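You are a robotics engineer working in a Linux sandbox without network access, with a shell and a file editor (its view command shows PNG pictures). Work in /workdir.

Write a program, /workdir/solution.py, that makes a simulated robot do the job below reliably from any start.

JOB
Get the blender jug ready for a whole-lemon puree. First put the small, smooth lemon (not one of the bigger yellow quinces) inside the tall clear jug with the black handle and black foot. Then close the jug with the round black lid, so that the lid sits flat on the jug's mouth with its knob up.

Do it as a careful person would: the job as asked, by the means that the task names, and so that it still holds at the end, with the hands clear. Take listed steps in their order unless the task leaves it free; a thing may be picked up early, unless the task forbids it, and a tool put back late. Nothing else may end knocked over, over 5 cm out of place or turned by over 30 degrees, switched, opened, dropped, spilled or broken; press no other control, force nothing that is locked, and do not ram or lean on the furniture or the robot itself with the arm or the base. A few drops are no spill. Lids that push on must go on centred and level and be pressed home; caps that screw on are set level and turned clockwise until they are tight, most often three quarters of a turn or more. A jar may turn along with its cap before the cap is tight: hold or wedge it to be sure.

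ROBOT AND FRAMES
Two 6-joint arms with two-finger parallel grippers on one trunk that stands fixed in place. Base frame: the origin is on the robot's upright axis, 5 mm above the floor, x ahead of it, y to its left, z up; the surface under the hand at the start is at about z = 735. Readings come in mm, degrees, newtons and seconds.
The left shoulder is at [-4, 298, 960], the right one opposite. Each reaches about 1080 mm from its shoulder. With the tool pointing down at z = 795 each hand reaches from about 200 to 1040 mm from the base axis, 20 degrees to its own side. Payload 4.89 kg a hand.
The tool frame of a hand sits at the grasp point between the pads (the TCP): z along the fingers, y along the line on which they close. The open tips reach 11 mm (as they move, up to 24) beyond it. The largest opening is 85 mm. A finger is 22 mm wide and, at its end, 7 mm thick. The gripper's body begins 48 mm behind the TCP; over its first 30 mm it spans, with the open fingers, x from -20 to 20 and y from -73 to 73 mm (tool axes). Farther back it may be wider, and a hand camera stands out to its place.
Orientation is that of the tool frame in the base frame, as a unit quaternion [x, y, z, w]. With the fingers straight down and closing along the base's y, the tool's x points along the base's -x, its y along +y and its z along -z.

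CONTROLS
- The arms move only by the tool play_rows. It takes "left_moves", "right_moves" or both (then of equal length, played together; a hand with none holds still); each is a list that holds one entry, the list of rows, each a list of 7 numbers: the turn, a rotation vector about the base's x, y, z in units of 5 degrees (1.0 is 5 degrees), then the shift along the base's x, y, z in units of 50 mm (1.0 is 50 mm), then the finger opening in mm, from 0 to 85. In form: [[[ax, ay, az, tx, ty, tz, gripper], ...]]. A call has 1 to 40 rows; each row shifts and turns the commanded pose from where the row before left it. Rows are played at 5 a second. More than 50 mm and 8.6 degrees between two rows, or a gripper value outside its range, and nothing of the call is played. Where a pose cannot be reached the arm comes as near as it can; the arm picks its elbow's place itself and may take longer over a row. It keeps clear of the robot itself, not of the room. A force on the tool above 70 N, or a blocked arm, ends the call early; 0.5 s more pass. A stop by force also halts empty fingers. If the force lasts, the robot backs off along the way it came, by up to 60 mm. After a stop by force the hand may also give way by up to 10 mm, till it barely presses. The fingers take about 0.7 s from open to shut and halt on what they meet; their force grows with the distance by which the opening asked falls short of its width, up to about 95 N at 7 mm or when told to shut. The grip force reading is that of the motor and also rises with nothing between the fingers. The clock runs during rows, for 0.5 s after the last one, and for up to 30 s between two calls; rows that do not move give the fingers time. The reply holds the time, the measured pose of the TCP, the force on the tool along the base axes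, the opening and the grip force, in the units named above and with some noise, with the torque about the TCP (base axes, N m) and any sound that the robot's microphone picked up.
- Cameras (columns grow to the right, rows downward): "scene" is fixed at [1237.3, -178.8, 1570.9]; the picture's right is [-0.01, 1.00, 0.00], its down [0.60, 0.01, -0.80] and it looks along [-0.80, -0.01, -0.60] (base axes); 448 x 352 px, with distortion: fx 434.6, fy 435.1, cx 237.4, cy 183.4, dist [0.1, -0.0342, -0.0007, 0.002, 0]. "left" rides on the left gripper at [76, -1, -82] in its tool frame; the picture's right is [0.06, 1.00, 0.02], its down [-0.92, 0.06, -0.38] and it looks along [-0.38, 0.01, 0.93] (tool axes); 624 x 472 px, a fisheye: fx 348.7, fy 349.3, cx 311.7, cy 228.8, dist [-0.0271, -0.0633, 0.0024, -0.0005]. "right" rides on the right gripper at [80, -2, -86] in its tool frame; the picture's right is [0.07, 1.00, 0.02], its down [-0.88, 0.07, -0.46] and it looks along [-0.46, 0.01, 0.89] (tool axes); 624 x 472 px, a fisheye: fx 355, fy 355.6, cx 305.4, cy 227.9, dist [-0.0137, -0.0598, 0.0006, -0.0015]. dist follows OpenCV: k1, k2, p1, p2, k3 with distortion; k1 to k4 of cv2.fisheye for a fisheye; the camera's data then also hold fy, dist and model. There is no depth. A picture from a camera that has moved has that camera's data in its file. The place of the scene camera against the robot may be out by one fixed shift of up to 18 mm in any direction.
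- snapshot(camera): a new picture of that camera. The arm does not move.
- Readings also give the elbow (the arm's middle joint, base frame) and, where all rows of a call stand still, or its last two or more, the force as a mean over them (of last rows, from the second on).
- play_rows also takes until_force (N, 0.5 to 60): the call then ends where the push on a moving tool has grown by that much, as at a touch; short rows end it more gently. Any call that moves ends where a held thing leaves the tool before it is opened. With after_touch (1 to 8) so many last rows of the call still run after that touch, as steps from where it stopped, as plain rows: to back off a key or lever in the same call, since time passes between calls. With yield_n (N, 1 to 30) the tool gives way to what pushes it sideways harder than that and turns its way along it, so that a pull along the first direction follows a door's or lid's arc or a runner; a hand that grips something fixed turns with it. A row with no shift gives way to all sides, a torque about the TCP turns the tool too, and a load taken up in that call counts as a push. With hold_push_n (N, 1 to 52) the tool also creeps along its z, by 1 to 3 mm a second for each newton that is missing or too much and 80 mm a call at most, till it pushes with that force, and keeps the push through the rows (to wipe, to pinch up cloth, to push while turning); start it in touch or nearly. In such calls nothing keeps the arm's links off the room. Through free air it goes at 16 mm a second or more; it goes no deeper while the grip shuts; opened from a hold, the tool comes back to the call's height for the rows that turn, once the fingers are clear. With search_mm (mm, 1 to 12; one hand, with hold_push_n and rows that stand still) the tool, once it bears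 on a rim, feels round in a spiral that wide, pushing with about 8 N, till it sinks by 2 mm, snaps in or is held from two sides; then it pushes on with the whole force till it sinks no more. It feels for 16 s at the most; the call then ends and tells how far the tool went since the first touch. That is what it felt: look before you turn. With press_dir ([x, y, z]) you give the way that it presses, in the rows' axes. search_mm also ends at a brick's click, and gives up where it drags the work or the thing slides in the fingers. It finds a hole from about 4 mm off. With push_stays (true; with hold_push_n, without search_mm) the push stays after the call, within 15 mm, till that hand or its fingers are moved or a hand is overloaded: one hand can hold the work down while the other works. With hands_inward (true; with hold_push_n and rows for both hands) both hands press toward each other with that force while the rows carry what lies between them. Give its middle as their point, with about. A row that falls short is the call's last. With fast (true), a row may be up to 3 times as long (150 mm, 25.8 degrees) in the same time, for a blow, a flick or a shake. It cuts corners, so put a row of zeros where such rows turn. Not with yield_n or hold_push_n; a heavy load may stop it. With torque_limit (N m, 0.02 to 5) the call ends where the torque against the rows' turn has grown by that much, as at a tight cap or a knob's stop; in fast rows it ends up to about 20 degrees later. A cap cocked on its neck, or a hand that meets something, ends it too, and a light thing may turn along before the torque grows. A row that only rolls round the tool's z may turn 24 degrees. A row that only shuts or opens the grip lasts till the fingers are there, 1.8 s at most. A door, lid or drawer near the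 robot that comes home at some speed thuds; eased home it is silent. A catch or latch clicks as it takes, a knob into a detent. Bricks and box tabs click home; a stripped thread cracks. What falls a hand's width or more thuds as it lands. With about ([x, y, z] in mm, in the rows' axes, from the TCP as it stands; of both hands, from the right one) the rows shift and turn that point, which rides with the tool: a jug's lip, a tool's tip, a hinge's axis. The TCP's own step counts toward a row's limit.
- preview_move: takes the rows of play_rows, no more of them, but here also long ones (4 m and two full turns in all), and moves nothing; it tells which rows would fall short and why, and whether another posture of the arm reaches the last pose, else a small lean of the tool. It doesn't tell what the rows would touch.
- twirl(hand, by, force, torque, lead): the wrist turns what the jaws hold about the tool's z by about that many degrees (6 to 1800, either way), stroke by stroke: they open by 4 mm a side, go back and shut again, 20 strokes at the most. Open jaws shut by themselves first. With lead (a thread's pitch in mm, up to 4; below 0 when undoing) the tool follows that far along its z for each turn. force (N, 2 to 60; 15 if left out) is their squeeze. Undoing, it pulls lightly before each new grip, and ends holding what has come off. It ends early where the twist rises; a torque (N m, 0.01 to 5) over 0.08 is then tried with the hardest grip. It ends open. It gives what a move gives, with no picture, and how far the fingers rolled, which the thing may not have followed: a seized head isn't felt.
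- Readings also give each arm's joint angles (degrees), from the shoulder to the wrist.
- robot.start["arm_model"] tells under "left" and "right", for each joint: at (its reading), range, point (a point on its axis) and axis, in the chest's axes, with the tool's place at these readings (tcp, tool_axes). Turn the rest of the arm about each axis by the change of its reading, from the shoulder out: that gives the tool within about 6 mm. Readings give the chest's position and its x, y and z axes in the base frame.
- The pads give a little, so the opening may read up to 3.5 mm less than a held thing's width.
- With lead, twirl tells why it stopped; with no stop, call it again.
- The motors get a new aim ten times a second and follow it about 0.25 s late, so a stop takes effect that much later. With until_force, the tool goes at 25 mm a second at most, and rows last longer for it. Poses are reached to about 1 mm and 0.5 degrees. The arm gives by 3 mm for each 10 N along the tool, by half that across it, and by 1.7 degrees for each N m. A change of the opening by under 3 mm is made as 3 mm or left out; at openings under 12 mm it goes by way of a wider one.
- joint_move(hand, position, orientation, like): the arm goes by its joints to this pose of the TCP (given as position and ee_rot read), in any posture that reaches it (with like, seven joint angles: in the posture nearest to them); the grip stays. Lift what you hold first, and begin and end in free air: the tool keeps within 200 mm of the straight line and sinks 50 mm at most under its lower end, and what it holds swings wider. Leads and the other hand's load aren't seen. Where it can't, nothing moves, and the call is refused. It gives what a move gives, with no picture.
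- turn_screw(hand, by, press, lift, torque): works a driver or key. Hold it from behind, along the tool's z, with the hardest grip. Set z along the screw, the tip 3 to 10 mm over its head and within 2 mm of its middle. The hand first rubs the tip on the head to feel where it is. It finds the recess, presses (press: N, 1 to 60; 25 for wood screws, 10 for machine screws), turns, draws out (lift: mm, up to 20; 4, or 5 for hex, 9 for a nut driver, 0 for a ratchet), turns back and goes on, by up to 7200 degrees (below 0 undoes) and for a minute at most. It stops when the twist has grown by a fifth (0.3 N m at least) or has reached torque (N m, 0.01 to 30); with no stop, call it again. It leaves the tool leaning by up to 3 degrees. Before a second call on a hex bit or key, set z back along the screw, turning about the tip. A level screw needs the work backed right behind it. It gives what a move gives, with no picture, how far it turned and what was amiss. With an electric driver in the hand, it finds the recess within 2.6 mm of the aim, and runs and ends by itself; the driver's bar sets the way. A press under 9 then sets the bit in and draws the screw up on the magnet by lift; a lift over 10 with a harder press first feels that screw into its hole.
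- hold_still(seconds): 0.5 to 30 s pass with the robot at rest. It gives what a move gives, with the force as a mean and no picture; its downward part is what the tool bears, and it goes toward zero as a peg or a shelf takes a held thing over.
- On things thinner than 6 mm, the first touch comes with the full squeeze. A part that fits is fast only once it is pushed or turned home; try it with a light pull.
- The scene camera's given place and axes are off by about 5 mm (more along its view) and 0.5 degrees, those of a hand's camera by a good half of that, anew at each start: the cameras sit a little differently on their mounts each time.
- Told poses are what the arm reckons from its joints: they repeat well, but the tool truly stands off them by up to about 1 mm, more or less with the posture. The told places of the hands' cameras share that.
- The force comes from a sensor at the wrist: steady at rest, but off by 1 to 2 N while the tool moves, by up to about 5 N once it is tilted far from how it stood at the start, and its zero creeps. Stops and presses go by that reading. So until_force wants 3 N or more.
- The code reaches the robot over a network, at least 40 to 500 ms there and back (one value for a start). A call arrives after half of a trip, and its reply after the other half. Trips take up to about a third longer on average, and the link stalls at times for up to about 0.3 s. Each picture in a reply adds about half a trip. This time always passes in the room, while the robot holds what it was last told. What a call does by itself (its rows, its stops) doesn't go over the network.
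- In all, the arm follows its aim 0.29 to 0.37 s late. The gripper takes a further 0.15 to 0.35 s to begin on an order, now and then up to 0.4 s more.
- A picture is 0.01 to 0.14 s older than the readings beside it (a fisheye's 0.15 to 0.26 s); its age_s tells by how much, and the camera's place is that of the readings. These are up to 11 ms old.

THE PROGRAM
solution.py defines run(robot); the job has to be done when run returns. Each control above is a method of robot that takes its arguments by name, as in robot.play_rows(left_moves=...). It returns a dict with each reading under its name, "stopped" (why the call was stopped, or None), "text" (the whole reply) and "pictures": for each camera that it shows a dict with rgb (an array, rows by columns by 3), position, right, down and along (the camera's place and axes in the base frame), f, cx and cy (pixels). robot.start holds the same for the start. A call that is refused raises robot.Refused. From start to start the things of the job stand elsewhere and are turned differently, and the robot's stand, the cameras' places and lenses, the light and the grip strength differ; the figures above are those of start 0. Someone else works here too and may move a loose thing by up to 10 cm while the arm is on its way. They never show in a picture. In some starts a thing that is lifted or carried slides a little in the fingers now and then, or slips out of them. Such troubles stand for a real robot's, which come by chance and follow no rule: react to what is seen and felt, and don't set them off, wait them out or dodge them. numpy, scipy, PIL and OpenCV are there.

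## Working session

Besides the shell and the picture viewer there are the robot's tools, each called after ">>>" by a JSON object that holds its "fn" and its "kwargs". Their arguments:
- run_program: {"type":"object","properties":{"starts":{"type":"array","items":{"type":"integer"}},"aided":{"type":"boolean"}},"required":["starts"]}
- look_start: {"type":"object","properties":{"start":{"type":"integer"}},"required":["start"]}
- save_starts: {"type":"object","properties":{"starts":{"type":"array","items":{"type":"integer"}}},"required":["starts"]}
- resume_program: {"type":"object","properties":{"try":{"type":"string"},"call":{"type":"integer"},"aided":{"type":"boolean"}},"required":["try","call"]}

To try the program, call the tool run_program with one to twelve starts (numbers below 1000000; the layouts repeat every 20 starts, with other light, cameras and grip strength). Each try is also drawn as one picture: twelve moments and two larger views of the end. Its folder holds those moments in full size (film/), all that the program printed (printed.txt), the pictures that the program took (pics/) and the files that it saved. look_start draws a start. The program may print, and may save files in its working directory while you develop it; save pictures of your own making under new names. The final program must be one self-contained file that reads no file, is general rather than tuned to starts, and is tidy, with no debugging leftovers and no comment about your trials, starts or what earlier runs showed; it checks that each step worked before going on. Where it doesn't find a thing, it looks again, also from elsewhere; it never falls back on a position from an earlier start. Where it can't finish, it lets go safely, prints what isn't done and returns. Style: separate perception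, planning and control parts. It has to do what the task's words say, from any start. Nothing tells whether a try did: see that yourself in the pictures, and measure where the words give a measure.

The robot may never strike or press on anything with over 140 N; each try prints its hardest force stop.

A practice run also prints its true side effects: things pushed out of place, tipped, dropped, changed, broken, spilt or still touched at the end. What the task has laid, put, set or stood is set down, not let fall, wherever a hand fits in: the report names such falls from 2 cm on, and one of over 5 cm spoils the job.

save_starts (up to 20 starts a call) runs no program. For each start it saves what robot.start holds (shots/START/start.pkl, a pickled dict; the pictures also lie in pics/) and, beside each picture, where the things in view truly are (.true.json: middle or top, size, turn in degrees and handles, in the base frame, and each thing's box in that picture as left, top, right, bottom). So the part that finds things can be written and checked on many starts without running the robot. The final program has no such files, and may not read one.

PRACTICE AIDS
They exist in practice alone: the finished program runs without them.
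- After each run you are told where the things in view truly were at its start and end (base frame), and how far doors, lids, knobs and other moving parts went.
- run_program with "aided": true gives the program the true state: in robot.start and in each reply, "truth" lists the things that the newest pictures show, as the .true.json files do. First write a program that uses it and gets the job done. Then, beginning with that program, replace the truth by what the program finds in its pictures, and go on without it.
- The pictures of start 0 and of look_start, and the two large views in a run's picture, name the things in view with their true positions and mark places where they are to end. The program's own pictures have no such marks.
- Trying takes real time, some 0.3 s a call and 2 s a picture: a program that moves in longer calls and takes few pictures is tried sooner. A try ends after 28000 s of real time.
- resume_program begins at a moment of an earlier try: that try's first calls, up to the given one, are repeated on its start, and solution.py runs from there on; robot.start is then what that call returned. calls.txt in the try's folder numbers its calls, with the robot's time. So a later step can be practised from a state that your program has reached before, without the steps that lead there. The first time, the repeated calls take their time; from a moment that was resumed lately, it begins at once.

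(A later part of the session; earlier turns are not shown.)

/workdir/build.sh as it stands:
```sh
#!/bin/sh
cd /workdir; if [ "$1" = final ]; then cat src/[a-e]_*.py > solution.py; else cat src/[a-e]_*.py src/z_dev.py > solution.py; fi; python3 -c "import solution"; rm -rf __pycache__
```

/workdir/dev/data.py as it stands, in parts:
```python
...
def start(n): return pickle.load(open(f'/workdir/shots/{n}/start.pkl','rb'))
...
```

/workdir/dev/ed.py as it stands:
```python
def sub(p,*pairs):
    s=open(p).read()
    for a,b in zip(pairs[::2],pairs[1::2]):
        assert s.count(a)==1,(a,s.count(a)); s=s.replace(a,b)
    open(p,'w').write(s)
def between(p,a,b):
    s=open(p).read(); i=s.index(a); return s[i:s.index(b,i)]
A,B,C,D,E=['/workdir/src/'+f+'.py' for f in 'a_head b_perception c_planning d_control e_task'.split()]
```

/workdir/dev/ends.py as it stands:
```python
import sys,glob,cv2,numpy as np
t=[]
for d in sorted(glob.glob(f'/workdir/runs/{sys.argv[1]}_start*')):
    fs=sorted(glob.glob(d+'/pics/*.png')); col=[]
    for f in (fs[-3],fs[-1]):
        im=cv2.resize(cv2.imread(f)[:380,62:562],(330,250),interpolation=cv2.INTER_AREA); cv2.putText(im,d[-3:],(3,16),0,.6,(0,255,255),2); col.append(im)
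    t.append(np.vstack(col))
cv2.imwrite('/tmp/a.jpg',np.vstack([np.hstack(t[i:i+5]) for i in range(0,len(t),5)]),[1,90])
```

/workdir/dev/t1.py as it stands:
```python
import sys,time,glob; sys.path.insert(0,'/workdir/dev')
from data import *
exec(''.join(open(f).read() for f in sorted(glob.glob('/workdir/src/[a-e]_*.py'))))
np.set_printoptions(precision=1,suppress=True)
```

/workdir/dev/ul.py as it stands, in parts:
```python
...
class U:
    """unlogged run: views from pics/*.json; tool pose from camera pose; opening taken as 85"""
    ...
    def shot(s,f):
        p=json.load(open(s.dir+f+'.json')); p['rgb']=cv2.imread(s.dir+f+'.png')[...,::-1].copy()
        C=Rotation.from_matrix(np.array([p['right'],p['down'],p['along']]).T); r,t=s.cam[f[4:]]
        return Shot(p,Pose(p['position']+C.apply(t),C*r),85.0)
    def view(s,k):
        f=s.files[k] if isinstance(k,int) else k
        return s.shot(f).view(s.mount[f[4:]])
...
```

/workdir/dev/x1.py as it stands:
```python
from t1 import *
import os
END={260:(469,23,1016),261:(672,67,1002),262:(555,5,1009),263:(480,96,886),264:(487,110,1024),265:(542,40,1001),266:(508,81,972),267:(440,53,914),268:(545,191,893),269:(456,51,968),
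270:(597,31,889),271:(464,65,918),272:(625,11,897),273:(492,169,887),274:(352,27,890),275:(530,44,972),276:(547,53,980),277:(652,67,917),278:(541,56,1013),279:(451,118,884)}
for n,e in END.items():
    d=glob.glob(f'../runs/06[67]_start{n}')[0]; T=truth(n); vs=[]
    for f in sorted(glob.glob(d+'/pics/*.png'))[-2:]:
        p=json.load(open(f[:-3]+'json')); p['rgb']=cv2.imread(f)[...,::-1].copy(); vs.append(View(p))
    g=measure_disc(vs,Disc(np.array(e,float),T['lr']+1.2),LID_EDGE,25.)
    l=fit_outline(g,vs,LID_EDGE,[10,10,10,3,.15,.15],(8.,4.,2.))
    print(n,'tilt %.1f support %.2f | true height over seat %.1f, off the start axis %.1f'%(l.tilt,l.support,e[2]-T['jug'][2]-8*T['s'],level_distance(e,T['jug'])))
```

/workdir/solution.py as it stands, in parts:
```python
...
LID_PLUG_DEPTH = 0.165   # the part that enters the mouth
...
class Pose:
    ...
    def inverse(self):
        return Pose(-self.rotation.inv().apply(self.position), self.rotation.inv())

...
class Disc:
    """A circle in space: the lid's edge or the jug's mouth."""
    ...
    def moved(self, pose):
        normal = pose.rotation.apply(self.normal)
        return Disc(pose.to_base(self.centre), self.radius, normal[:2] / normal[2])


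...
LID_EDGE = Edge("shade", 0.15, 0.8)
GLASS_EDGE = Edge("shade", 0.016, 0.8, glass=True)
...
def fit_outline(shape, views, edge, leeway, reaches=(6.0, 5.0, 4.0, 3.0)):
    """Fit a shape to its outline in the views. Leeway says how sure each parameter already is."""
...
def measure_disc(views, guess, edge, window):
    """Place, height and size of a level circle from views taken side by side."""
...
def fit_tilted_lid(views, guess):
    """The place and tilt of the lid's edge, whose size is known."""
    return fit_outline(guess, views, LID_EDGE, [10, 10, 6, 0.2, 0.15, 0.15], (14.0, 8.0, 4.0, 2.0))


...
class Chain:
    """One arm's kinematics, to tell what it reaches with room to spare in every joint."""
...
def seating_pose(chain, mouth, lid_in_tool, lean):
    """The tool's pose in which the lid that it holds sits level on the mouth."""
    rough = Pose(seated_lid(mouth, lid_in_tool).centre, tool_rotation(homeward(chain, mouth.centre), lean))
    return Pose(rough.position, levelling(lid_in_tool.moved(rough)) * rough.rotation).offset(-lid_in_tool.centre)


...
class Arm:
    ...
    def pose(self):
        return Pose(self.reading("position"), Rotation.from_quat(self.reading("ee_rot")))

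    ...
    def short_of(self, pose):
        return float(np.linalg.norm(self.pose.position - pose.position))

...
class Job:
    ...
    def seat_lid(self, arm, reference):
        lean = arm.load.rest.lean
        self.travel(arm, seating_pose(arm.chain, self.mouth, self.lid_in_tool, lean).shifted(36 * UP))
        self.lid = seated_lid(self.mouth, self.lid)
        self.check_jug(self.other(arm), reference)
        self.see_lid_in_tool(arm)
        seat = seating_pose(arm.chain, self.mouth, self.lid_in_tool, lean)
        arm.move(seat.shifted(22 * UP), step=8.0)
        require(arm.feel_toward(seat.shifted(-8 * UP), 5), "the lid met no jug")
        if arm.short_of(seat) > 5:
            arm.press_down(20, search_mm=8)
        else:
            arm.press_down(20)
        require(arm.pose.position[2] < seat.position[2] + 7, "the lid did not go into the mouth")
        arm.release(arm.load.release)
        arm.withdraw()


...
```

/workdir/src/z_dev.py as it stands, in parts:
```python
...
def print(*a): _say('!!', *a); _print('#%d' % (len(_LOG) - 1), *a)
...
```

```bash
cd /workdir && cp solution.py /tmp/stub.py; ./build.sh final; cmp solution.py v/solution_058.py; d=$(ls -d runs/0*_start273 | tail -1); echo $d; cat $d/out.txt | tr -d "',"; cd dev; cat > x2.py <<'E'
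from ul import *
u=U('067_start273'); print(u.mount,u.T['jug'],u.T['lr'])
k=u.files.index('073_right'); vs=[u.view(k-2),u.view(k-1)]
m=measure_disc(vs,Disc(u.T['jug'],u.T['jr']+1),GLASS_EDGE,25.); print(m)
lv=[u.view(k-4),u.view(k-3)]; l=fit_outline(measure_disc(lv,Disc(u.T['lid'],u.T['lr']+1),LID_EDGE,25.),lv,LID_EDGE,[10,10,10,3,.15,.15],(8.,4.,2.)); print(l)
it=l.moved(u.shot('081_left').tool.inverse())
for f in ('081_left','086_left','089_left'):
    s=u.shot(f); s.opening=66 if f<'085' else 46; it=fit_tilted_lid([s.view(u.mount['left'])],it.moved(s.tool)).moved(s.tool.inverse()); print(f,s.tool.position,it.centre,it.tilt)
print('seat',seating_pose(Chain(start(13),'left'),m,it,0).position)
E
sed -i 's/st=start(s.n); s.cam={}/st=start(s.n if os.path.exists(f"\/workdir\/shots\/{s.n}") else s.n%20); s.cam={}/; s/p=st\[.pictures.\]\[h\]/p=json.load(open(s.dir+f"000_{h}.json"))/' ul.py
```

```text
runs/068_start273
start [487.5 169.5 920.5] F [-0.6 0.0 -0.4] T [-0.02 -0.06 0.0] stopped in row 6 ( [(jug [466.0 159.0 786.0] 0) (lid [486.0 170.0 888.0] 1)]
press [488.0 169.0 918.8] F [-3.2 1.0 20.6] T [-0.27 0.05 -0.03]  [(jug [466.0 159.0 786.0] 0) (lid [487.0 170.0 887.0] 0)]
probe 0 0 [487.1 169.5 918.9] F [-0.2 -0.2 1.6] T [-0.15 -0.07 0.0] stopped in row 5 ( [(jug [466.0 159.0 786.0] 0) (lid [486.0 170.0 887.0] 0)]
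    press [488.2 168.9 918.9] F [-2.2 -1.1 17.2] T [-0.06 0.05 0.0]  [(jug [466.0 159.0 786.0] 0) (lid [487.0 170.0 887.0] 0)]
probe 0 0 [487.4 168.8 919.0] F [0.1 0.2 0.9] T [-0.13 -0.03 0.03] stopped in row 5 ( [(jug [466.0 159.0 786.0] 0) (lid [486.0 170.0 887.0] 0)]
    press [487.8 168.6 918.8] F [-2.7 -0.1 19.6] T [-0.14 0.11 0.01]  [(jug [466.0 159.0 786.0] 0) (lid [486.0 169.0 887.0] 0)]
probe 2 0 [489.4 169.8 918.8] F [-0.5 -0.4 0.6] T [-0.02 -0.1 0.0] stopped in row 6 ( [(jug [466.0 159.0 786.0] 0) (lid [488.0 170.0 887.0] 0)]
    press [490.2 169.5 918.8] F [-3.9 1.6 19.2] T [-0.13 0.04 -0.02]  [(jug [467.0 158.0 786.0] 0) (lid [489.0 170.0 887.0] 0)]
probe -2 0 [485.6 169.6 919.0] F [-0.2 0.2 -0.2] T [-0.06 -0.02 0.0] stopped in row 5 ( [(jug [467.0 158.0 786.0] 0) (lid [484.0 171.0 888.0] 0)]
    press [486.7 168.7 918.8] F [0.1 0.9 18.7] T [-0.08 0.07 -0.03]  [(jug [467.0 158.0 786.0] 0) (lid [485.0 170.0 887.0] 0)]
probe 0 2 [487.8 171.6 914.1] F [-0.1 -0.2 1.5] T [-0.01 -0.03 -0.01] stopped in row 6 ( [(jug [467.0 158.0 786.0] 0) (lid [486.0 172.0 887.0] 0)]
    press [488.2 171.4 914.1] F [-1.8 -1.2 20.2] T [0.03 0.25 0.01]  [(jug [467.0 158.0 786.0] 0) (lid [487.0 172.0 887.0] 0)]
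probe 0 -2 [487.1 167.5 920.4] F [-0.2 0.2 0.5] T [-0.1 -0.06 0.01] stopped in row 5 ( [(jug [467.0 158.0 786.0] 0) (lid [486.0 168.0 887.0] 0)]
    press [488.2 167.5 920.3] F [0.3 1.3 19.6] T [-0.04 0.2 -0.03]  [(jug [467.0 158.0 786.0] 0) (lid [487.0 168.0 887.0] 0)]
probe 4 0 [492.3 170.0 920.5] F [0.1 0.2 1.1] T [0.01 0.0 0.01] stopped in row 5 ( [(jug [467.0 158.0 786.0] 0) (lid [489.0 172.0 888.0] 1)]
    press [492.4 169.9 920.0] F [-0.8 3.8 19.8] T [-0.02 0.36 -0.03]  [(jug [467.0 158.0 786.0] 0) (lid [489.0 172.0 887.0] 0)]
probe -4 0 [484.5 169.6 920.0] F [0.1 0.0 0.4] T [-0.01 -0.04 0.0] stopped in row 5 ( [(jug [466.0 159.0 786.0] 0) (lid [481.0 171.0 887.0] 0)]
    press [484.5 169.5 920.0] F [0.3 0.4 19.3] T [0.06 0.21 0.03]  [(jug [466.0 159.0 786.0] 0) (lid [481.0 171.0 887.0] 0)]
probe 0 4 [488.6 173.5 920.0] F [0.0 0.0 0.7] T [-0.05 0.01 -0.01] stopped in row 5 ( [(jug [466.0 159.0 786.0] 0) (lid [485.0 175.0 887.0] 0)]
    press [488.8 173.3 920.0] F [0.4 0.9 19.3] T [0.0 0.24 -0.02]  [(jug [466.0 159.0 786.0] 0) (lid [486.0 175.0 887.0] 0)]
probe 0 -4 [488.1 166.0 919.9] F [-0.5 0.2 1.0] T [-0.02 -0.1 0.0] stopped in row 5 ( [(jug [466.0 158.0 786.0] 0) (lid [485.0 168.0 887.0] 0)]
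    press [488.0 165.8 919.8] F [-1.9 3.2 17.8] T [0.02 0.08 -0.01]  [(jug [466.0 158.0 786.0] 0) (lid [485.0 168.0 887.0] 0)]
probe 7 0 [495.5 169.2 931.2] F [-0.3 0.3 0.8] T [-0.05 -0.08 0.0] stopped in row 3 ( [(jug [466.0 158.0 786.0] 0) (lid [493.0 171.0 898.0] 0)]
    press [495.4 169.3 927.2] F [-2.6 1.5 19.0] T [0.59 -0.36 0.1]  [(jug [468.0 158.0 786.0] 1) (lid [494.0 171.0 895.0] 5)]
probe -7 0 [481.7 169.5 924.5] F [1.2 -0.1 -0.1] T [-0.02 -0.07 0.01] stopped in row 4 ( [(jug [466.0 158.0 786.0] 0) (lid [479.0 171.0 892.0] 3)]
    press [483.0 168.8 919.7] F [2.2 0.7 19.1] T [-0.07 0.34 0.0]  [(jug [465.0 158.0 786.0] 0) (lid [480.0 170.0 887.0] 0)]
probe 0 7 [488.2 176.6 930.2] F [-0.2 0.0 -1.0] T [-0.02 -0.02 -0.01] stopped in row 3 ( [(jug [466.0 158.0 786.0] 0) (lid [485.0 179.0 898.0] 1)]
    press [488.8 176.4 925.7] F [0.0 -1.0 17.6] T [0.85 -0.25 -0.01]  [(jug [466.0 159.0 786.0] 1) (lid [486.0 180.0 894.0] 5)]
```

>>> {"fn": "save_starts", "kwargs": {"starts": [273]}}

```text
shots/273: start.pkl, pics/000_scene.true.json, pics/000_right.true.json, pics/000_left.true.json
```

```bash
cd /workdir/dev && python3 x2.py
```

```text
{'left': array([1. , 1.5, 4.8]), 'right': array([ 4. ,  2. , -1.2])} [485.2 172.4 881. ] 67.0
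Disc(centre=array([485.2, 171. , 878.8]), radius=np.float64(64.983924477714), slope=array([0., 0.]), support=0.8791666666666667)
Disc(centre=array([453. , 340.8, 707.4]), radius=np.float64(68.27874579948707), slope=array([-0.,  0.]), support=1.0)
081_left [453.6 342.2 735.3] [ 1.5 -0.2 26.5] 0.8121922171560334
086_left [452.6 341.6 761.9] [ 1.6  0.1 26.8] 0.7589545160711856
089_left [486.1 169.9 946.5] [ 1.3 -0.  31.6] 0.8964499548336997
seat [486.7 170.  915.5]
```

```bash
cd /workdir/dev && python3 - <<'E'
from ed import *
sub(E,'''        if arm.short_of(seat) > 5:
''','''        too_high = seat.position[2] + 0.65 * LID_PLUG_DEPTH * self.lid.radius
        if arm.pose.position[2] > too_high:
''','''arm.pose.position[2] < seat.position[2] + 7,''','''arm.pose.position[2] < too_high,''')
E
cd .. && ./build.sh final && cp solution.py v/solution_069.py && diff v/solution_058.py solution.py; grep -nE "open\(|pickle|truth|import |sleep|start[0-9 ]*[0-9]" solution.py
```

```text
1447c1447,1448
<         if arm.short_of(seat) > 5:
---
>         too_high = seat.position[2] + 0.65 * LID_PLUG_DEPTH * self.lid.radius
>         if arm.pose.position[2] > too_high:
1451c1452
<         require(arm.pose.position[2] < seat.position[2] + 7, "the lid did not go into the mouth")
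---
>         require(arm.pose.position[2] < too_high, "the lid did not go into the mouth")
6:from dataclasses import dataclass, field, replace
7:from functools import cached_property
9:import cv2
10:import numpy as np
11:from scipy import ndimage
12:from scipy.optimize import least_squares
13:from scipy.spatial import cKDTree
14:from scipy.spatial.transform import Rotation
```

>>> {"fn": "run_program", "kwargs": {"starts": [280,281,282,283,284,285,286,287,288,289]}}

```text
start 280: the program ran to its end; ended at 245 s after 118 calls; force stops 0; side effects: none; picture: runs/070_start280/film.png
truly, at the start (base frame, mm): lemon middle [665.0, -492.0, 820.0], turned -96.0 degrees; blender jug middle [466.0, -4.0, 898.0], turned -96.0 degrees; blender lid middle [393.0, 223.0, 809.0], turned -179.0 degrees; lid middle [565.0, 339.0, 1090.0], turned 14.0 degrees; pink rose middle [355.0, -310.0, 865.0], turned -97.0 degrees; evening primrose flower middle [383.0, -349.0, 861.0], turned -96.0 degrees; mallow flower middle [414.0, -336.0, 849.0], turned -97.0 degrees; red rose middle [332.0, -346.0, 867.0], turned -96.0 degrees; mint sprig middle [421.0, -347.0, 830.0], turned -99.0 degrees; short yarrow sprig middle [346.0, -335.0, 826.0], turned -97.0 degrees; clover sprig middle [348.0, -353.0, 820.0], turned -97.0 degrees; thyme sprig middle [436.0, -383.0, 825.0], turned -96.0 degrees; lemon balm sprig middle [410.0, -384.0, 836.0], turned -96.0 degrees; rose petal middle [439.0, -271.0, 796.0], turned -96.0 degrees; wilted primrose flower middle [378.0, -420.0, 844.0], turned -106.0 degrees
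truly, at the end (base frame, mm): lemon middle [484.0, 1.0, 850.0], turned 25.0 degrees; blender jug middle [466.0, -4.0, 898.0], turned -97.0 degrees; blender lid middle [469.0, 21.0, 1016.0], turned 156.0 degrees; lid middle [565.0, 339.0, 1090.0], turned 14.0 degrees; open primrose flower middle [329.0, -495.0, 881.0], turned -96.0 degrees; mixing beaker middle [325.0, -490.0, 880.0], turned -159.0 degrees; peppermint sprig middle [318.0, -486.0, 867.0], turned -96.0 degrees; olive oil bottle middle [565.0, 339.0, 942.0], turned 14.0 degrees; red rose middle [332.0, -346.0, 867.0], turned -96.0 degrees; evening primrose flower middle [383.0, -349.0, 861.0], turned -96.0 degrees; mortar middle [414.0, 517.0, 836.0], turned -90.0 degrees; pink rose middle [355.0, -310.0, 865.0], turned -97.0 degrees; mallow flower middle [414.0, -336.0, 849.0], turned -97.0 degrees; white yarrow sprig middle [346.0, -414.0, 837.0], turned -96.0 degrees; rosebud sprig middle [392.0, -415.0, 837.0], turned -96.0 degrees; marigold sprig middle [371.0, -413.0, 834.0], turned -96.0 degrees
truly, parts that move: lid safety pin slides from 0 (shut) to 5 (open) mm: -0 at the start, -0 to -0 on the way, -0 at the end; spray button slides from 0 (shut) to 5 (open) mm: -0 at the start, -0 to -0 on the way, -0 at the end
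Trouble: the lid has moved.
Done: the lemon is in the jug and the lid sits flat on its mouth.

start 281: the program ran to its end; ended at 194 s after 87 calls; force stops 0; side effects: none; picture: runs/070_start281/film.png
truly, at the start (base frame, mm): lemon middle [725.0, -467.0, 811.0], turned -93.0 degrees; blender jug middle [646.0, 69.0, 887.0], turned 178.0 degrees; blender lid middle [410.0, 161.0, 801.0], turned 174.0 degrees
truly, at the end (base frame, mm): lemon middle [648.0, 73.0, 840.0], turned -20.0 degrees; blender jug middle [646.0, 69.0, 887.0], turned 178.0 degrees; blender lid middle [671.0, 67.0, 1002.0], turned -175.0 degrees; open primrose flower middle [399.0, -489.0, 871.0], turned -93.0 degrees; mixing beaker middle [395.0, -485.0, 870.0], turned -155.0 degrees; peppermint sprig middle [387.0, -481.0, 857.0], turned -93.0 degrees; red rose middle [393.0, -344.0, 857.0], turned -93.0 degrees; evening primrose flower middle [442.0, -344.0, 851.0], turned -91.0 degrees; mortar middle [456.0, 522.0, 827.0], turned -87.0 degrees; pink rose middle [414.0, -308.0, 855.0], turned -93.0 degrees; bunch of leaves middle [395.0, -485.0, 809.0], turned -93.0 degrees; white yarrow sprig middle [410.0, -409.0, 828.0], turned -91.0 degrees; marigold sprig middle [435.0, -407.0, 824.0], turned -92.0 degrees; pink yarrow sprig middle [391.0, -391.0, 819.0], turned -93.0 degrees; rosebud sprig middle [455.0, -408.0, 827.0], turned -92.0 degrees; rosemary sprig middle [458.0, -404.0, 819.0], turned -91.0 degrees
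truly, parts that move: spray button slides from 0 (shut) to 5 (open) mm: -0 at the start, -0 to -0 on the way, -0 at the end; lid safety pin slides from 0 (shut) to 5 (open) mm: -0 at the start, -0 to -0 on the way, -0 at the end
Done: the lemon is in the jug and the lid sits flat on its mouth.

start 282: the program ran to its end; ended at 172 s after 87 calls; force stops 0; side effects: none; picture: runs/070_start282/film.png
truly, at the start (base frame, mm): lemon middle [723.0, -491.0, 814.0], turned -94.0 degrees; blender jug middle [528.0, 10.0, 892.0], turned 173.0 degrees; blender lid middle [411.0, 326.0, 803.0], turned -61.0 degrees; body lotion pump bottle pump middle [756.0, 110.0, 994.0], slid to -0.0 (shut 0.0, open 14.0); pink rose middle [406.0, -326.0, 859.0], turned -94.0 degrees
truly, at the end (base frame, mm): lemon middle [541.0, 29.0, 844.0], turned 7.0 degrees; blender jug middle [528.0, 10.0, 892.0], turned 173.0 degrees; blender lid middle [555.0, 6.0, 1009.0], turned -81.0 degrees; open primrose flower middle [390.0, -511.0, 875.0], turned -94.0 degrees; mixing beaker middle [386.0, -506.0, 874.0], turned -156.0 degrees; peppermint sprig middle [378.0, -503.0, 861.0], turned -94.0 degrees; red rose middle [385.0, -363.0, 861.0], turned -94.0 degrees; evening primrose flower middle [435.0, -363.0, 855.0], turned -92.0 degrees; pink rose middle [406.0, -326.0, 859.0], turned -94.0 degrees; mortar middle [433.0, 514.0, 830.0], turned -102.0 degrees; white yarrow sprig middle [402.0, -429.0, 831.0], turned -91.0 degrees; mallow flower middle [466.0, -348.0, 843.0], turned -94.0 degrees; bunch of leaves middle [386.0, -506.0, 812.0], turned -94.0 degrees; pink yarrow sprig middle [382.0, -410.0, 822.0], turned -94.0 degrees; marigold sprig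 middle [428.0, -427.0, 828.0], turned -92.0 degrees; rosebud sprig middle [448.0, -428.0, 830.0], turned -91.0 degrees
truly, parts that move: body lotion pump bottle pump slides from 0 (shut) to 14 (open) mm: -0 at the start, -0 to -0 on the way, -0 at the end; lid safety pin slides from 0 (shut) to 5 (open) mm: -0 at the start, -0 to -0 on the way, -0 at the end; spray button slides from 0 (shut) to 5 (open) mm: -0 at the start, -0 to -0 on the way, -0 at the end
Done: the lemon is in the jug and the lid sits flat on its mouth.

start 283: the program ran to its end; ended at 261 s after 118 calls; force stops 0; side effects: none; picture: runs/070_start283/film.png
truly, at the start (base frame, mm): lemon middle [681.0, -338.0, 715.0], turned -93.0 degrees; blender jug middle [479.0, 75.0, 783.0], turned -93.0 degrees; blender lid middle [491.0, 273.0, 706.0], turned -165.0 degrees; lid safety pin middle [477.0, 32.0, 875.0], slid to -0.0 (shut 0.0, open 5.0); measuring jug middle [698.0, 333.0, 757.0], turned 100.0 degrees; evening primrose flower middle [425.0, -231.0, 751.0], turned -91.0 degrees; mallow flower middle [453.0, -217.0, 741.0], turned -92.0 degrees; crumpled tissue middle [644.0, -214.0, 716.0]; pink rose middle [401.0, -198.0, 754.0], turned -93.0 degrees; open primrose flower middle [389.0, -361.0, 769.0], turned -93.0 degrees; lemon balm sprig middle [453.0, -259.0, 729.0], turned -92.0 degrees; plastic stopper middle [619.0, -269.0, 703.0], turned -93.0 degrees; thyme sprig middle [475.0, -256.0, 720.0], turned -92.0 degrees; red rose middle [383.0, -231.0, 757.0], turned -93.0 degrees; oval grater middle [545.0, -194.0, 708.0], turned -105.0 degrees; mint sprig middle [459.0, -226.0, 725.0], turned -94.0 degrees
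truly, at the end (base frame, mm): lemon middle [457.0, 101.0, 741.0], turned 22.0 degrees; blender jug middle [479.0, 75.0, 783.0], turned -93.0 degrees; blender lid middle [480.0, 98.0, 886.0], turned -173.0 degrees; wooden spoon middle [408.0, -662.0, 839.0], turned 26.0 degrees; open primrose flower middle [389.0, -361.0, 769.0], turned -93.0 degrees; wide cooking pot middle [435.0, -639.0, 792.0], turned -93.0 degrees; mixing beaker middle [385.0, -357.0, 768.0], turned -155.0 degrees; peppermint sprig middle [379.0, -353.0, 757.0], turned -93.0 degrees; mortar middle [465.0, 514.0, 732.0], turned -83.0 degrees; jar lid middle [420.0, 633.0, 731.0], turned -113.0 degrees; screw cap middle [648.0, 516.0, 798.0], turned -70.0 degrees; lid middle [491.0, 679.0, 757.0], turned -36.0 degrees; spray button middle [599.0, -608.0, 775.0], slid to -0.0 (shut 0.0, open 5.0); salve jar middle [420.0, 633.0, 710.0], turned -113.0 degrees; red rose middle [383.0, -231.0, 757.0], turned -93.0 degrees; white yarrow sprig middle [398.0, -289.0, 730.0], turned -90.0 degrees
truly, parts that move: lid safety pin slides from 0 (shut) to 5 (open) mm: -0 at the start, -0 to -0 on the way, -0 at the end; spray button slides from 0 (shut) to 5 (open) mm: -0 at the start, -0 to -0 on the way, -0 at the end; left heat knob turns from 0 (shut) to 130 (open) degrees: 0 at the start, 0 to 0 on the way, 0 at the end
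Trouble: the lid has moved.
Done: the lemon is in the jug and the lid sits flat on its mouth.

start 284: the program ran to its end; ended at 185 s after 87 calls; force stops 0; side effects: none; picture: runs/070_start284/film.png
truly, at the start (base frame, mm): lemon middle [790.0, -366.0, 830.0], turned -90.0 degrees; blender jug middle [513.0, 110.0, 907.0], turned -2.0 degrees; blender lid middle [459.0, 385.0, 819.0], turned 179.0 degrees; pink rose middle [463.0, -221.0, 874.0], turned -90.0 degrees; red rose middle [444.0, -259.0, 877.0], turned -90.0 degrees; evening primrose flower middle [495.0, -256.0, 870.0], turned -88.0 degrees; short yarrow sprig middle [458.0, -246.0, 836.0], turned -90.0 degrees; mint sprig middle [532.0, -249.0, 840.0], turned -91.0 degrees; pink yarrow sprig middle [445.0, -307.0, 837.0], turned -90.0 degrees; white yarrow sprig middle [465.0, -324.0, 847.0], turned -87.0 degrees; thyme sprig middle [551.0, -283.0, 834.0], turned -88.0 degrees; open primrose flower middle [459.0, -407.0, 890.0], turned -90.0 degrees; lemon balm sprig middle [526.0, -288.0, 845.0], turned -89.0 degrees; patterned bowl middle [493.0, -283.0, 826.0], turned -90.0 degrees; rosebud sprig middle [511.0, -320.0, 846.0], turned -88.0 degrees; marigold sprig middle [491.0, -320.0, 843.0], turned -88.0 degrees
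truly, at the end (base frame, mm): lemon middle [479.0, 88.0, 860.0], turned 16.0 degrees; blender jug middle [513.0, 109.0, 907.0], turned -2.0 degrees; blender lid middle [486.0, 109.0, 1024.0], turned 153.0 degrees; open primrose flower middle [459.0, -407.0, 890.0], turned -90.0 degrees; mixing beaker middle [454.0, -402.0, 889.0], turned -152.0 degrees; peppermint sprig middle [446.0, -399.0, 877.0], turned -90.0 degrees; wooden spoon middle [497.0, -749.0, 971.0], turned 28.0 degrees; mortar middle [451.0, 607.0, 846.0], turned -100.0 degrees; red rose middle [444.0, -259.0, 877.0], turned -90.0 degrees
truly, parts that move: body lotion pump bottle pump slides from 0 (shut) to 14 (open) mm: -0 at the start, -0 to -0 on the way, -0 at the end; spray button slides from 0 (shut) to 5 (open) mm: -0 at the start, -0 to -0 on the way, -0 at the end
Done: the lemon is in the jug and the lid sits flat on its mouth.

start 285: the program ran to its end; ended at 209 s after 93 calls; force stops 0; side effects: none; picture: runs/070_start285/film.png
truly, at the start (base frame, mm): lemon middle [781.0, -449.0, 808.0], turned -91.0 degrees; blender jug middle [541.0, 14.0, 885.0], turned -91.0 degrees; blender lid middle [467.0, 221.0, 797.0], turned 57.0 degrees; jar lid middle [639.0, 307.0, 904.0], turned 144.0 degrees
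truly, at the end (base frame, mm): lemon middle [516.0, 38.0, 838.0], turned -8.0 degrees; blender jug middle [541.0, 14.0, 885.0], turned -91.0 degrees; blender lid middle [542.0, 40.0, 1001.0], turned 42.0 degrees; open primrose flower middle [451.0, -482.0, 868.0], turned -91.0 degrees; peppermint sprig middle [439.0, -474.0, 855.0], turned -91.0 degrees; mixing beaker middle [447.0, -478.0, 867.0], turned -154.0 degrees; red rose middle [440.0, -335.0, 855.0], turned -91.0 degrees; mortar middle [459.0, 524.0, 824.0], turned -59.0 degrees; evening primrose flower middle [490.0, -333.0, 848.0], turned -90.0 degrees; pink rose middle [460.0, -298.0, 852.0], turned -92.0 degrees; white yarrow sprig middle [459.0, -400.0, 825.0], turned -89.0 degrees; pink yarrow sprig middle [440.0, -383.0, 815.0], turned -91.0 degrees; marigold sprig middle [485.0, -397.0, 821.0], turned -90.0 degrees; rosebud sprig middle [505.0, -397.0, 824.0], turned -89.0 degrees; mallow flower middle [520.0, -319.0, 836.0], turned -90.0 degrees; rosemary sprig middle [509.0, -393.0, 816.0], turned -90.0 degrees
truly, parts that move: dial turns from 0 (shut) to 355 (open) degrees: 0 at the start, 0 to 0 on the way, 0 at the end; lid safety pin slides from 0 (shut) to 5 (open) mm: -0 at the start, -0 to -0 on the way, -0 at the end
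Done: the lemon is in the jug and the lid sits flat on its mouth.

start 286: the program ran to its end; ended at 218 s after 118 calls; force stops 0; side effects: none; picture: runs/070_start286/film.png
truly, at the start (base frame, mm): lemon middle [684.0, -425.0, 785.0], turned -95.0 degrees; blender jug middle [484.0, 92.0, 859.0], turned 156.0 degrees; blender lid middle [466.0, 347.0, 774.0], turned 25.0 degrees; screw cap middle [702.0, 134.0, 886.0], turned 20.0 degrees
truly, at the end (base frame, mm): lemon middle [497.0, 104.0, 814.0], turned -9.0 degrees; blender jug middle [485.0, 92.0, 859.0], turned 156.0 degrees; blender lid middle [508.0, 81.0, 972.0], turned 7.0 degrees; open primrose flower middle [363.0, -439.0, 843.0], turned -94.0 degrees; mixing beaker middle [359.0, -434.0, 842.0], turned -157.0 degrees; peppermint sprig middle [352.0, -431.0, 830.0], turned -94.0 degrees; wooden spoon middle [373.0, -770.0, 921.0], turned 24.0 degrees; mortar middle [470.0, 541.0, 800.0], turned -115.0 degrees; red rose middle [361.0, -296.0, 830.0], turned -94.0 degrees; bunch of leaves middle [359.0, -434.0, 783.0], turned -94.0 degrees; evening primrose flower middle [409.0, -297.0, 824.0], turned -93.0 degrees; white yarrow sprig middle [376.0, -360.0, 801.0], turned -92.0 degrees; marigold sprig middle [401.0, -359.0, 798.0], turned -92.0 degrees; rosebud sprig middle [421.0, -360.0, 800.0], turned -92.0 degrees; pink rose middle [382.0, -261.0, 827.0], turned -95.0 degrees; rosemary sprig middle [424.0, -356.0, 792.0], turned -93.0 degrees
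truly, parts that move: lid safety pin slides from 0 (shut) to 5 (open) mm: -0 at the start, -0 to -0 on the way, -0 at the end; spray button slides from 0 (shut) to 5 (open) mm: -0 at the start, -0 to -0 on the way, -0 at the end
Trouble: the lid has moved.
Done: the lemon is in the jug and the lid sits flat on its mouth.

start 287: the program ran to its end; ended at 159 s after 87 calls; force stops 0; side effects: none; picture: runs/070_start287/film.png
truly, at the start (base frame, mm): lemon middle [680.0, -400.0, 737.0], turned -92.0 degrees; blender jug middle [464.0, 53.0, 808.0], turned -5.0 degrees; blender lid middle [383.0, 275.0, 727.0], turned -17.0 degrees; lid middle [676.0, 85.0, 981.0], turned -138.0 degrees; measuring jug middle [675.0, 286.0, 781.0], turned 99.0 degrees; olive oil bottle middle [676.0, 85.0, 848.0], turned -138.0 degrees; mallow flower middle [443.0, -277.0, 763.0], turned -92.0 degrees; pink rose middle [388.0, -258.0, 777.0], turned -93.0 degrees; evening primrose flower middle [415.0, -291.0, 774.0], turned -91.0 degrees; screw cap middle [740.0, 420.0, 834.0], turned -100.0 degrees; red rose middle [370.0, -292.0, 780.0], turned -92.0 degrees; oval grater middle [538.0, -253.0, 729.0], turned -104.0 degrees; mint sprig middle [450.0, -287.0, 746.0], turned -94.0 degrees; crumpled tissue middle [640.0, -272.0, 737.0]; thyme sprig middle [466.0, -318.0, 741.0], turned -91.0 degrees; chopping board middle [580.0, -218.0, 714.0], turned -85.0 degrees
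truly, at the end (base frame, mm): lemon middle [464.0, 53.0, 763.0], turned 53.0 degrees; blender jug middle [464.0, 53.0, 808.0], turned -5.0 degrees; blender lid middle [440.0, 55.0, 914.0], turned -41.0 degrees; open primrose flower middle [378.0, -427.0, 792.0], turned -92.0 degrees; mixing beaker middle [374.0, -423.0, 791.0], turned -154.0 degrees; peppermint sprig middle [367.0, -419.0, 780.0], turned -92.0 degrees; wooden spoon middle [401.0, -738.0, 865.0], turned 26.0 degrees; mortar middle [403.0, 459.0, 752.0], turned -87.0 degrees; jar lid middle [436.0, 606.0, 753.0], turned -79.0 degrees; bunch of leaves middle [374.0, -423.0, 735.0], turned -92.0 degrees; red rose middle [370.0, -292.0, 780.0], turned -92.0 degrees; lid middle [503.0, 647.0, 780.0], turned -108.0 degrees; wide cooking pot middle [429.0, -714.0, 816.0], turned -92.0 degrees; evening primrose flower middle [415.0, -291.0, 774.0], turned -91.0 degrees; white yarrow sprig middle [387.0, -352.0, 753.0], turned -92.0 degrees; marigold sprig middle [410.0, -350.0, 750.0], turned -91.0 degrees
truly, parts that move: lid safety pin slides from 0 (shut) to 5 (open) mm: -0 at the start, -0 to -0 on the way, -0 at the end; spray button slides from 0 (shut) to 5 (open) mm: -0 at the start, -0 to -0 on the way, -0 at the end
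Done: the lemon is in the jug and the lid sits flat on its mouth.

start 288: the program ran to its end; ended at 180 s after 86 calls; force stops 0; side effects: none; picture: runs/070_start288/film.png
truly, at the start (base frame, mm): lemon middle [795.0, -258.0, 721.0], turned -86.0 degrees; blender jug middle [566.0, 184.0, 790.0], turned -16.0 degrees; blender lid middle [516.0, 371.0, 712.0], turned 138.0 degrees; pink rose middle [498.0, -150.0, 761.0], turned -86.0 degrees; red rose middle [484.0, -184.0, 763.0], turned -86.0 degrees; evening primrose flower middle [527.0, -179.0, 758.0], turned -84.0 degrees
truly, at the end (base frame, mm): lemon middle [524.0, 205.0, 746.0], turned 7.0 degrees; blender jug middle [565.0, 184.0, 790.0], turned -16.0 degrees; blender lid middle [544.0, 190.0, 893.0], turned 123.0 degrees; wooden spoon middle [558.0, -613.0, 846.0], turned 32.0 degrees; mortar middle [454.0, 554.0, 735.0], turned -99.0 degrees; open primrose flower middle [505.0, -314.0, 775.0], turned -86.0 degrees; wide cooking pot middle [583.0, -587.0, 798.0], turned -86.0 degrees; mixing beaker middle [501.0, -310.0, 774.0], turned -148.0 degrees; peppermint sprig middle [494.0, -308.0, 763.0], turned -86.0 degrees; jar lid middle [407.0, 698.0, 737.0], turned -103.0 degrees; left heat knob middle [481.0, -670.0, 720.0], turned to 0.0 degrees (shut 0.0, open 130.0); salve jar middle [407.0, 698.0, 716.0], turned -103.0 degrees
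truly, parts that move: left heat knob turns from 0 (shut) to 130 (open) degrees: 0 at the start, 0 to 0 on the way, 0 at the end; spray button slides from 0 (shut) to 5 (open) mm: -0 at the start, -0 to -0 on the way, -0 at the end
Done: the lemon is in the jug and the lid sits flat on its mouth.

start 289: the program ran to its end; ended at 196 s after 87 calls; force stops 0; side effects: none; picture: runs/070_start289/film.png
truly, at the start (base frame, mm): lemon middle [755.0, -425.0, 781.0], turned -90.0 degrees; blender jug middle [478.0, 61.0, 856.0], turned 24.0 degrees; blender lid middle [482.0, 315.0, 771.0], turned 12.0 degrees; screw cap middle [682.0, 461.0, 892.0], turned -135.0 degrees; measuring jug middle [729.0, 315.0, 829.0], turned 70.0 degrees; pink rose middle [440.0, -288.0, 824.0], turned -90.0 degrees; red rose middle [422.0, -325.0, 826.0], turned -90.0 degrees
truly, at the end (base frame, mm): lemon middle [477.0, 39.0, 808.0], turned 3.0 degrees; blender jug middle [478.0, 61.0, 856.0], turned 24.0 degrees; blender lid middle [456.0, 50.0, 968.0], turned -26.0 degrees; open primrose flower middle [437.0, -467.0, 840.0], turned -90.0 degrees; mixing beaker middle [432.0, -463.0, 838.0], turned -152.0 degrees; peppermint sprig middle [425.0, -459.0, 826.0], turned -90.0 degrees; red rose middle [422.0, -325.0, 826.0], turned -90.0 degrees; mortar middle [451.0, 527.0, 797.0], turned -143.0 degrees; bunch of leaves middle [432.0, -463.0, 779.0], turned -90.0 degrees; evening primrose flower middle [470.0, -322.0, 820.0], turned -88.0 degrees; pink rose middle [440.0, -288.0, 824.0], turned -90.0 degrees; white yarrow sprig middle [442.0, -387.0, 797.0], turned -87.0 degrees; screw cap middle [682.0, 461.0, 892.0], turned -135.0 degrees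; wooden spoon middle [475.0, -795.0, 917.0], turned 29.0 degrees; jar lid middle [398.0, 653.0, 798.0], turned -62.0 degrees; pink yarrow sprig middle [423.0, -371.0, 788.0], turned -90.0 degrees
truly, parts that move: spray button slides from 0 (shut) to 5 (open) mm: -0 at the start, -0 to -0 on the way, -0 at the end; lid safety pin slides from 0 (shut) to 5 (open) mm: -0 at the start, -0 to -0 on the way, -0 at the end
Done: the lemon is in the jug and the lid sits flat on its mouth.
```

```bash
cd /workdir; cmp solution.py v/solution_069.py
```

```text
(no output)
```

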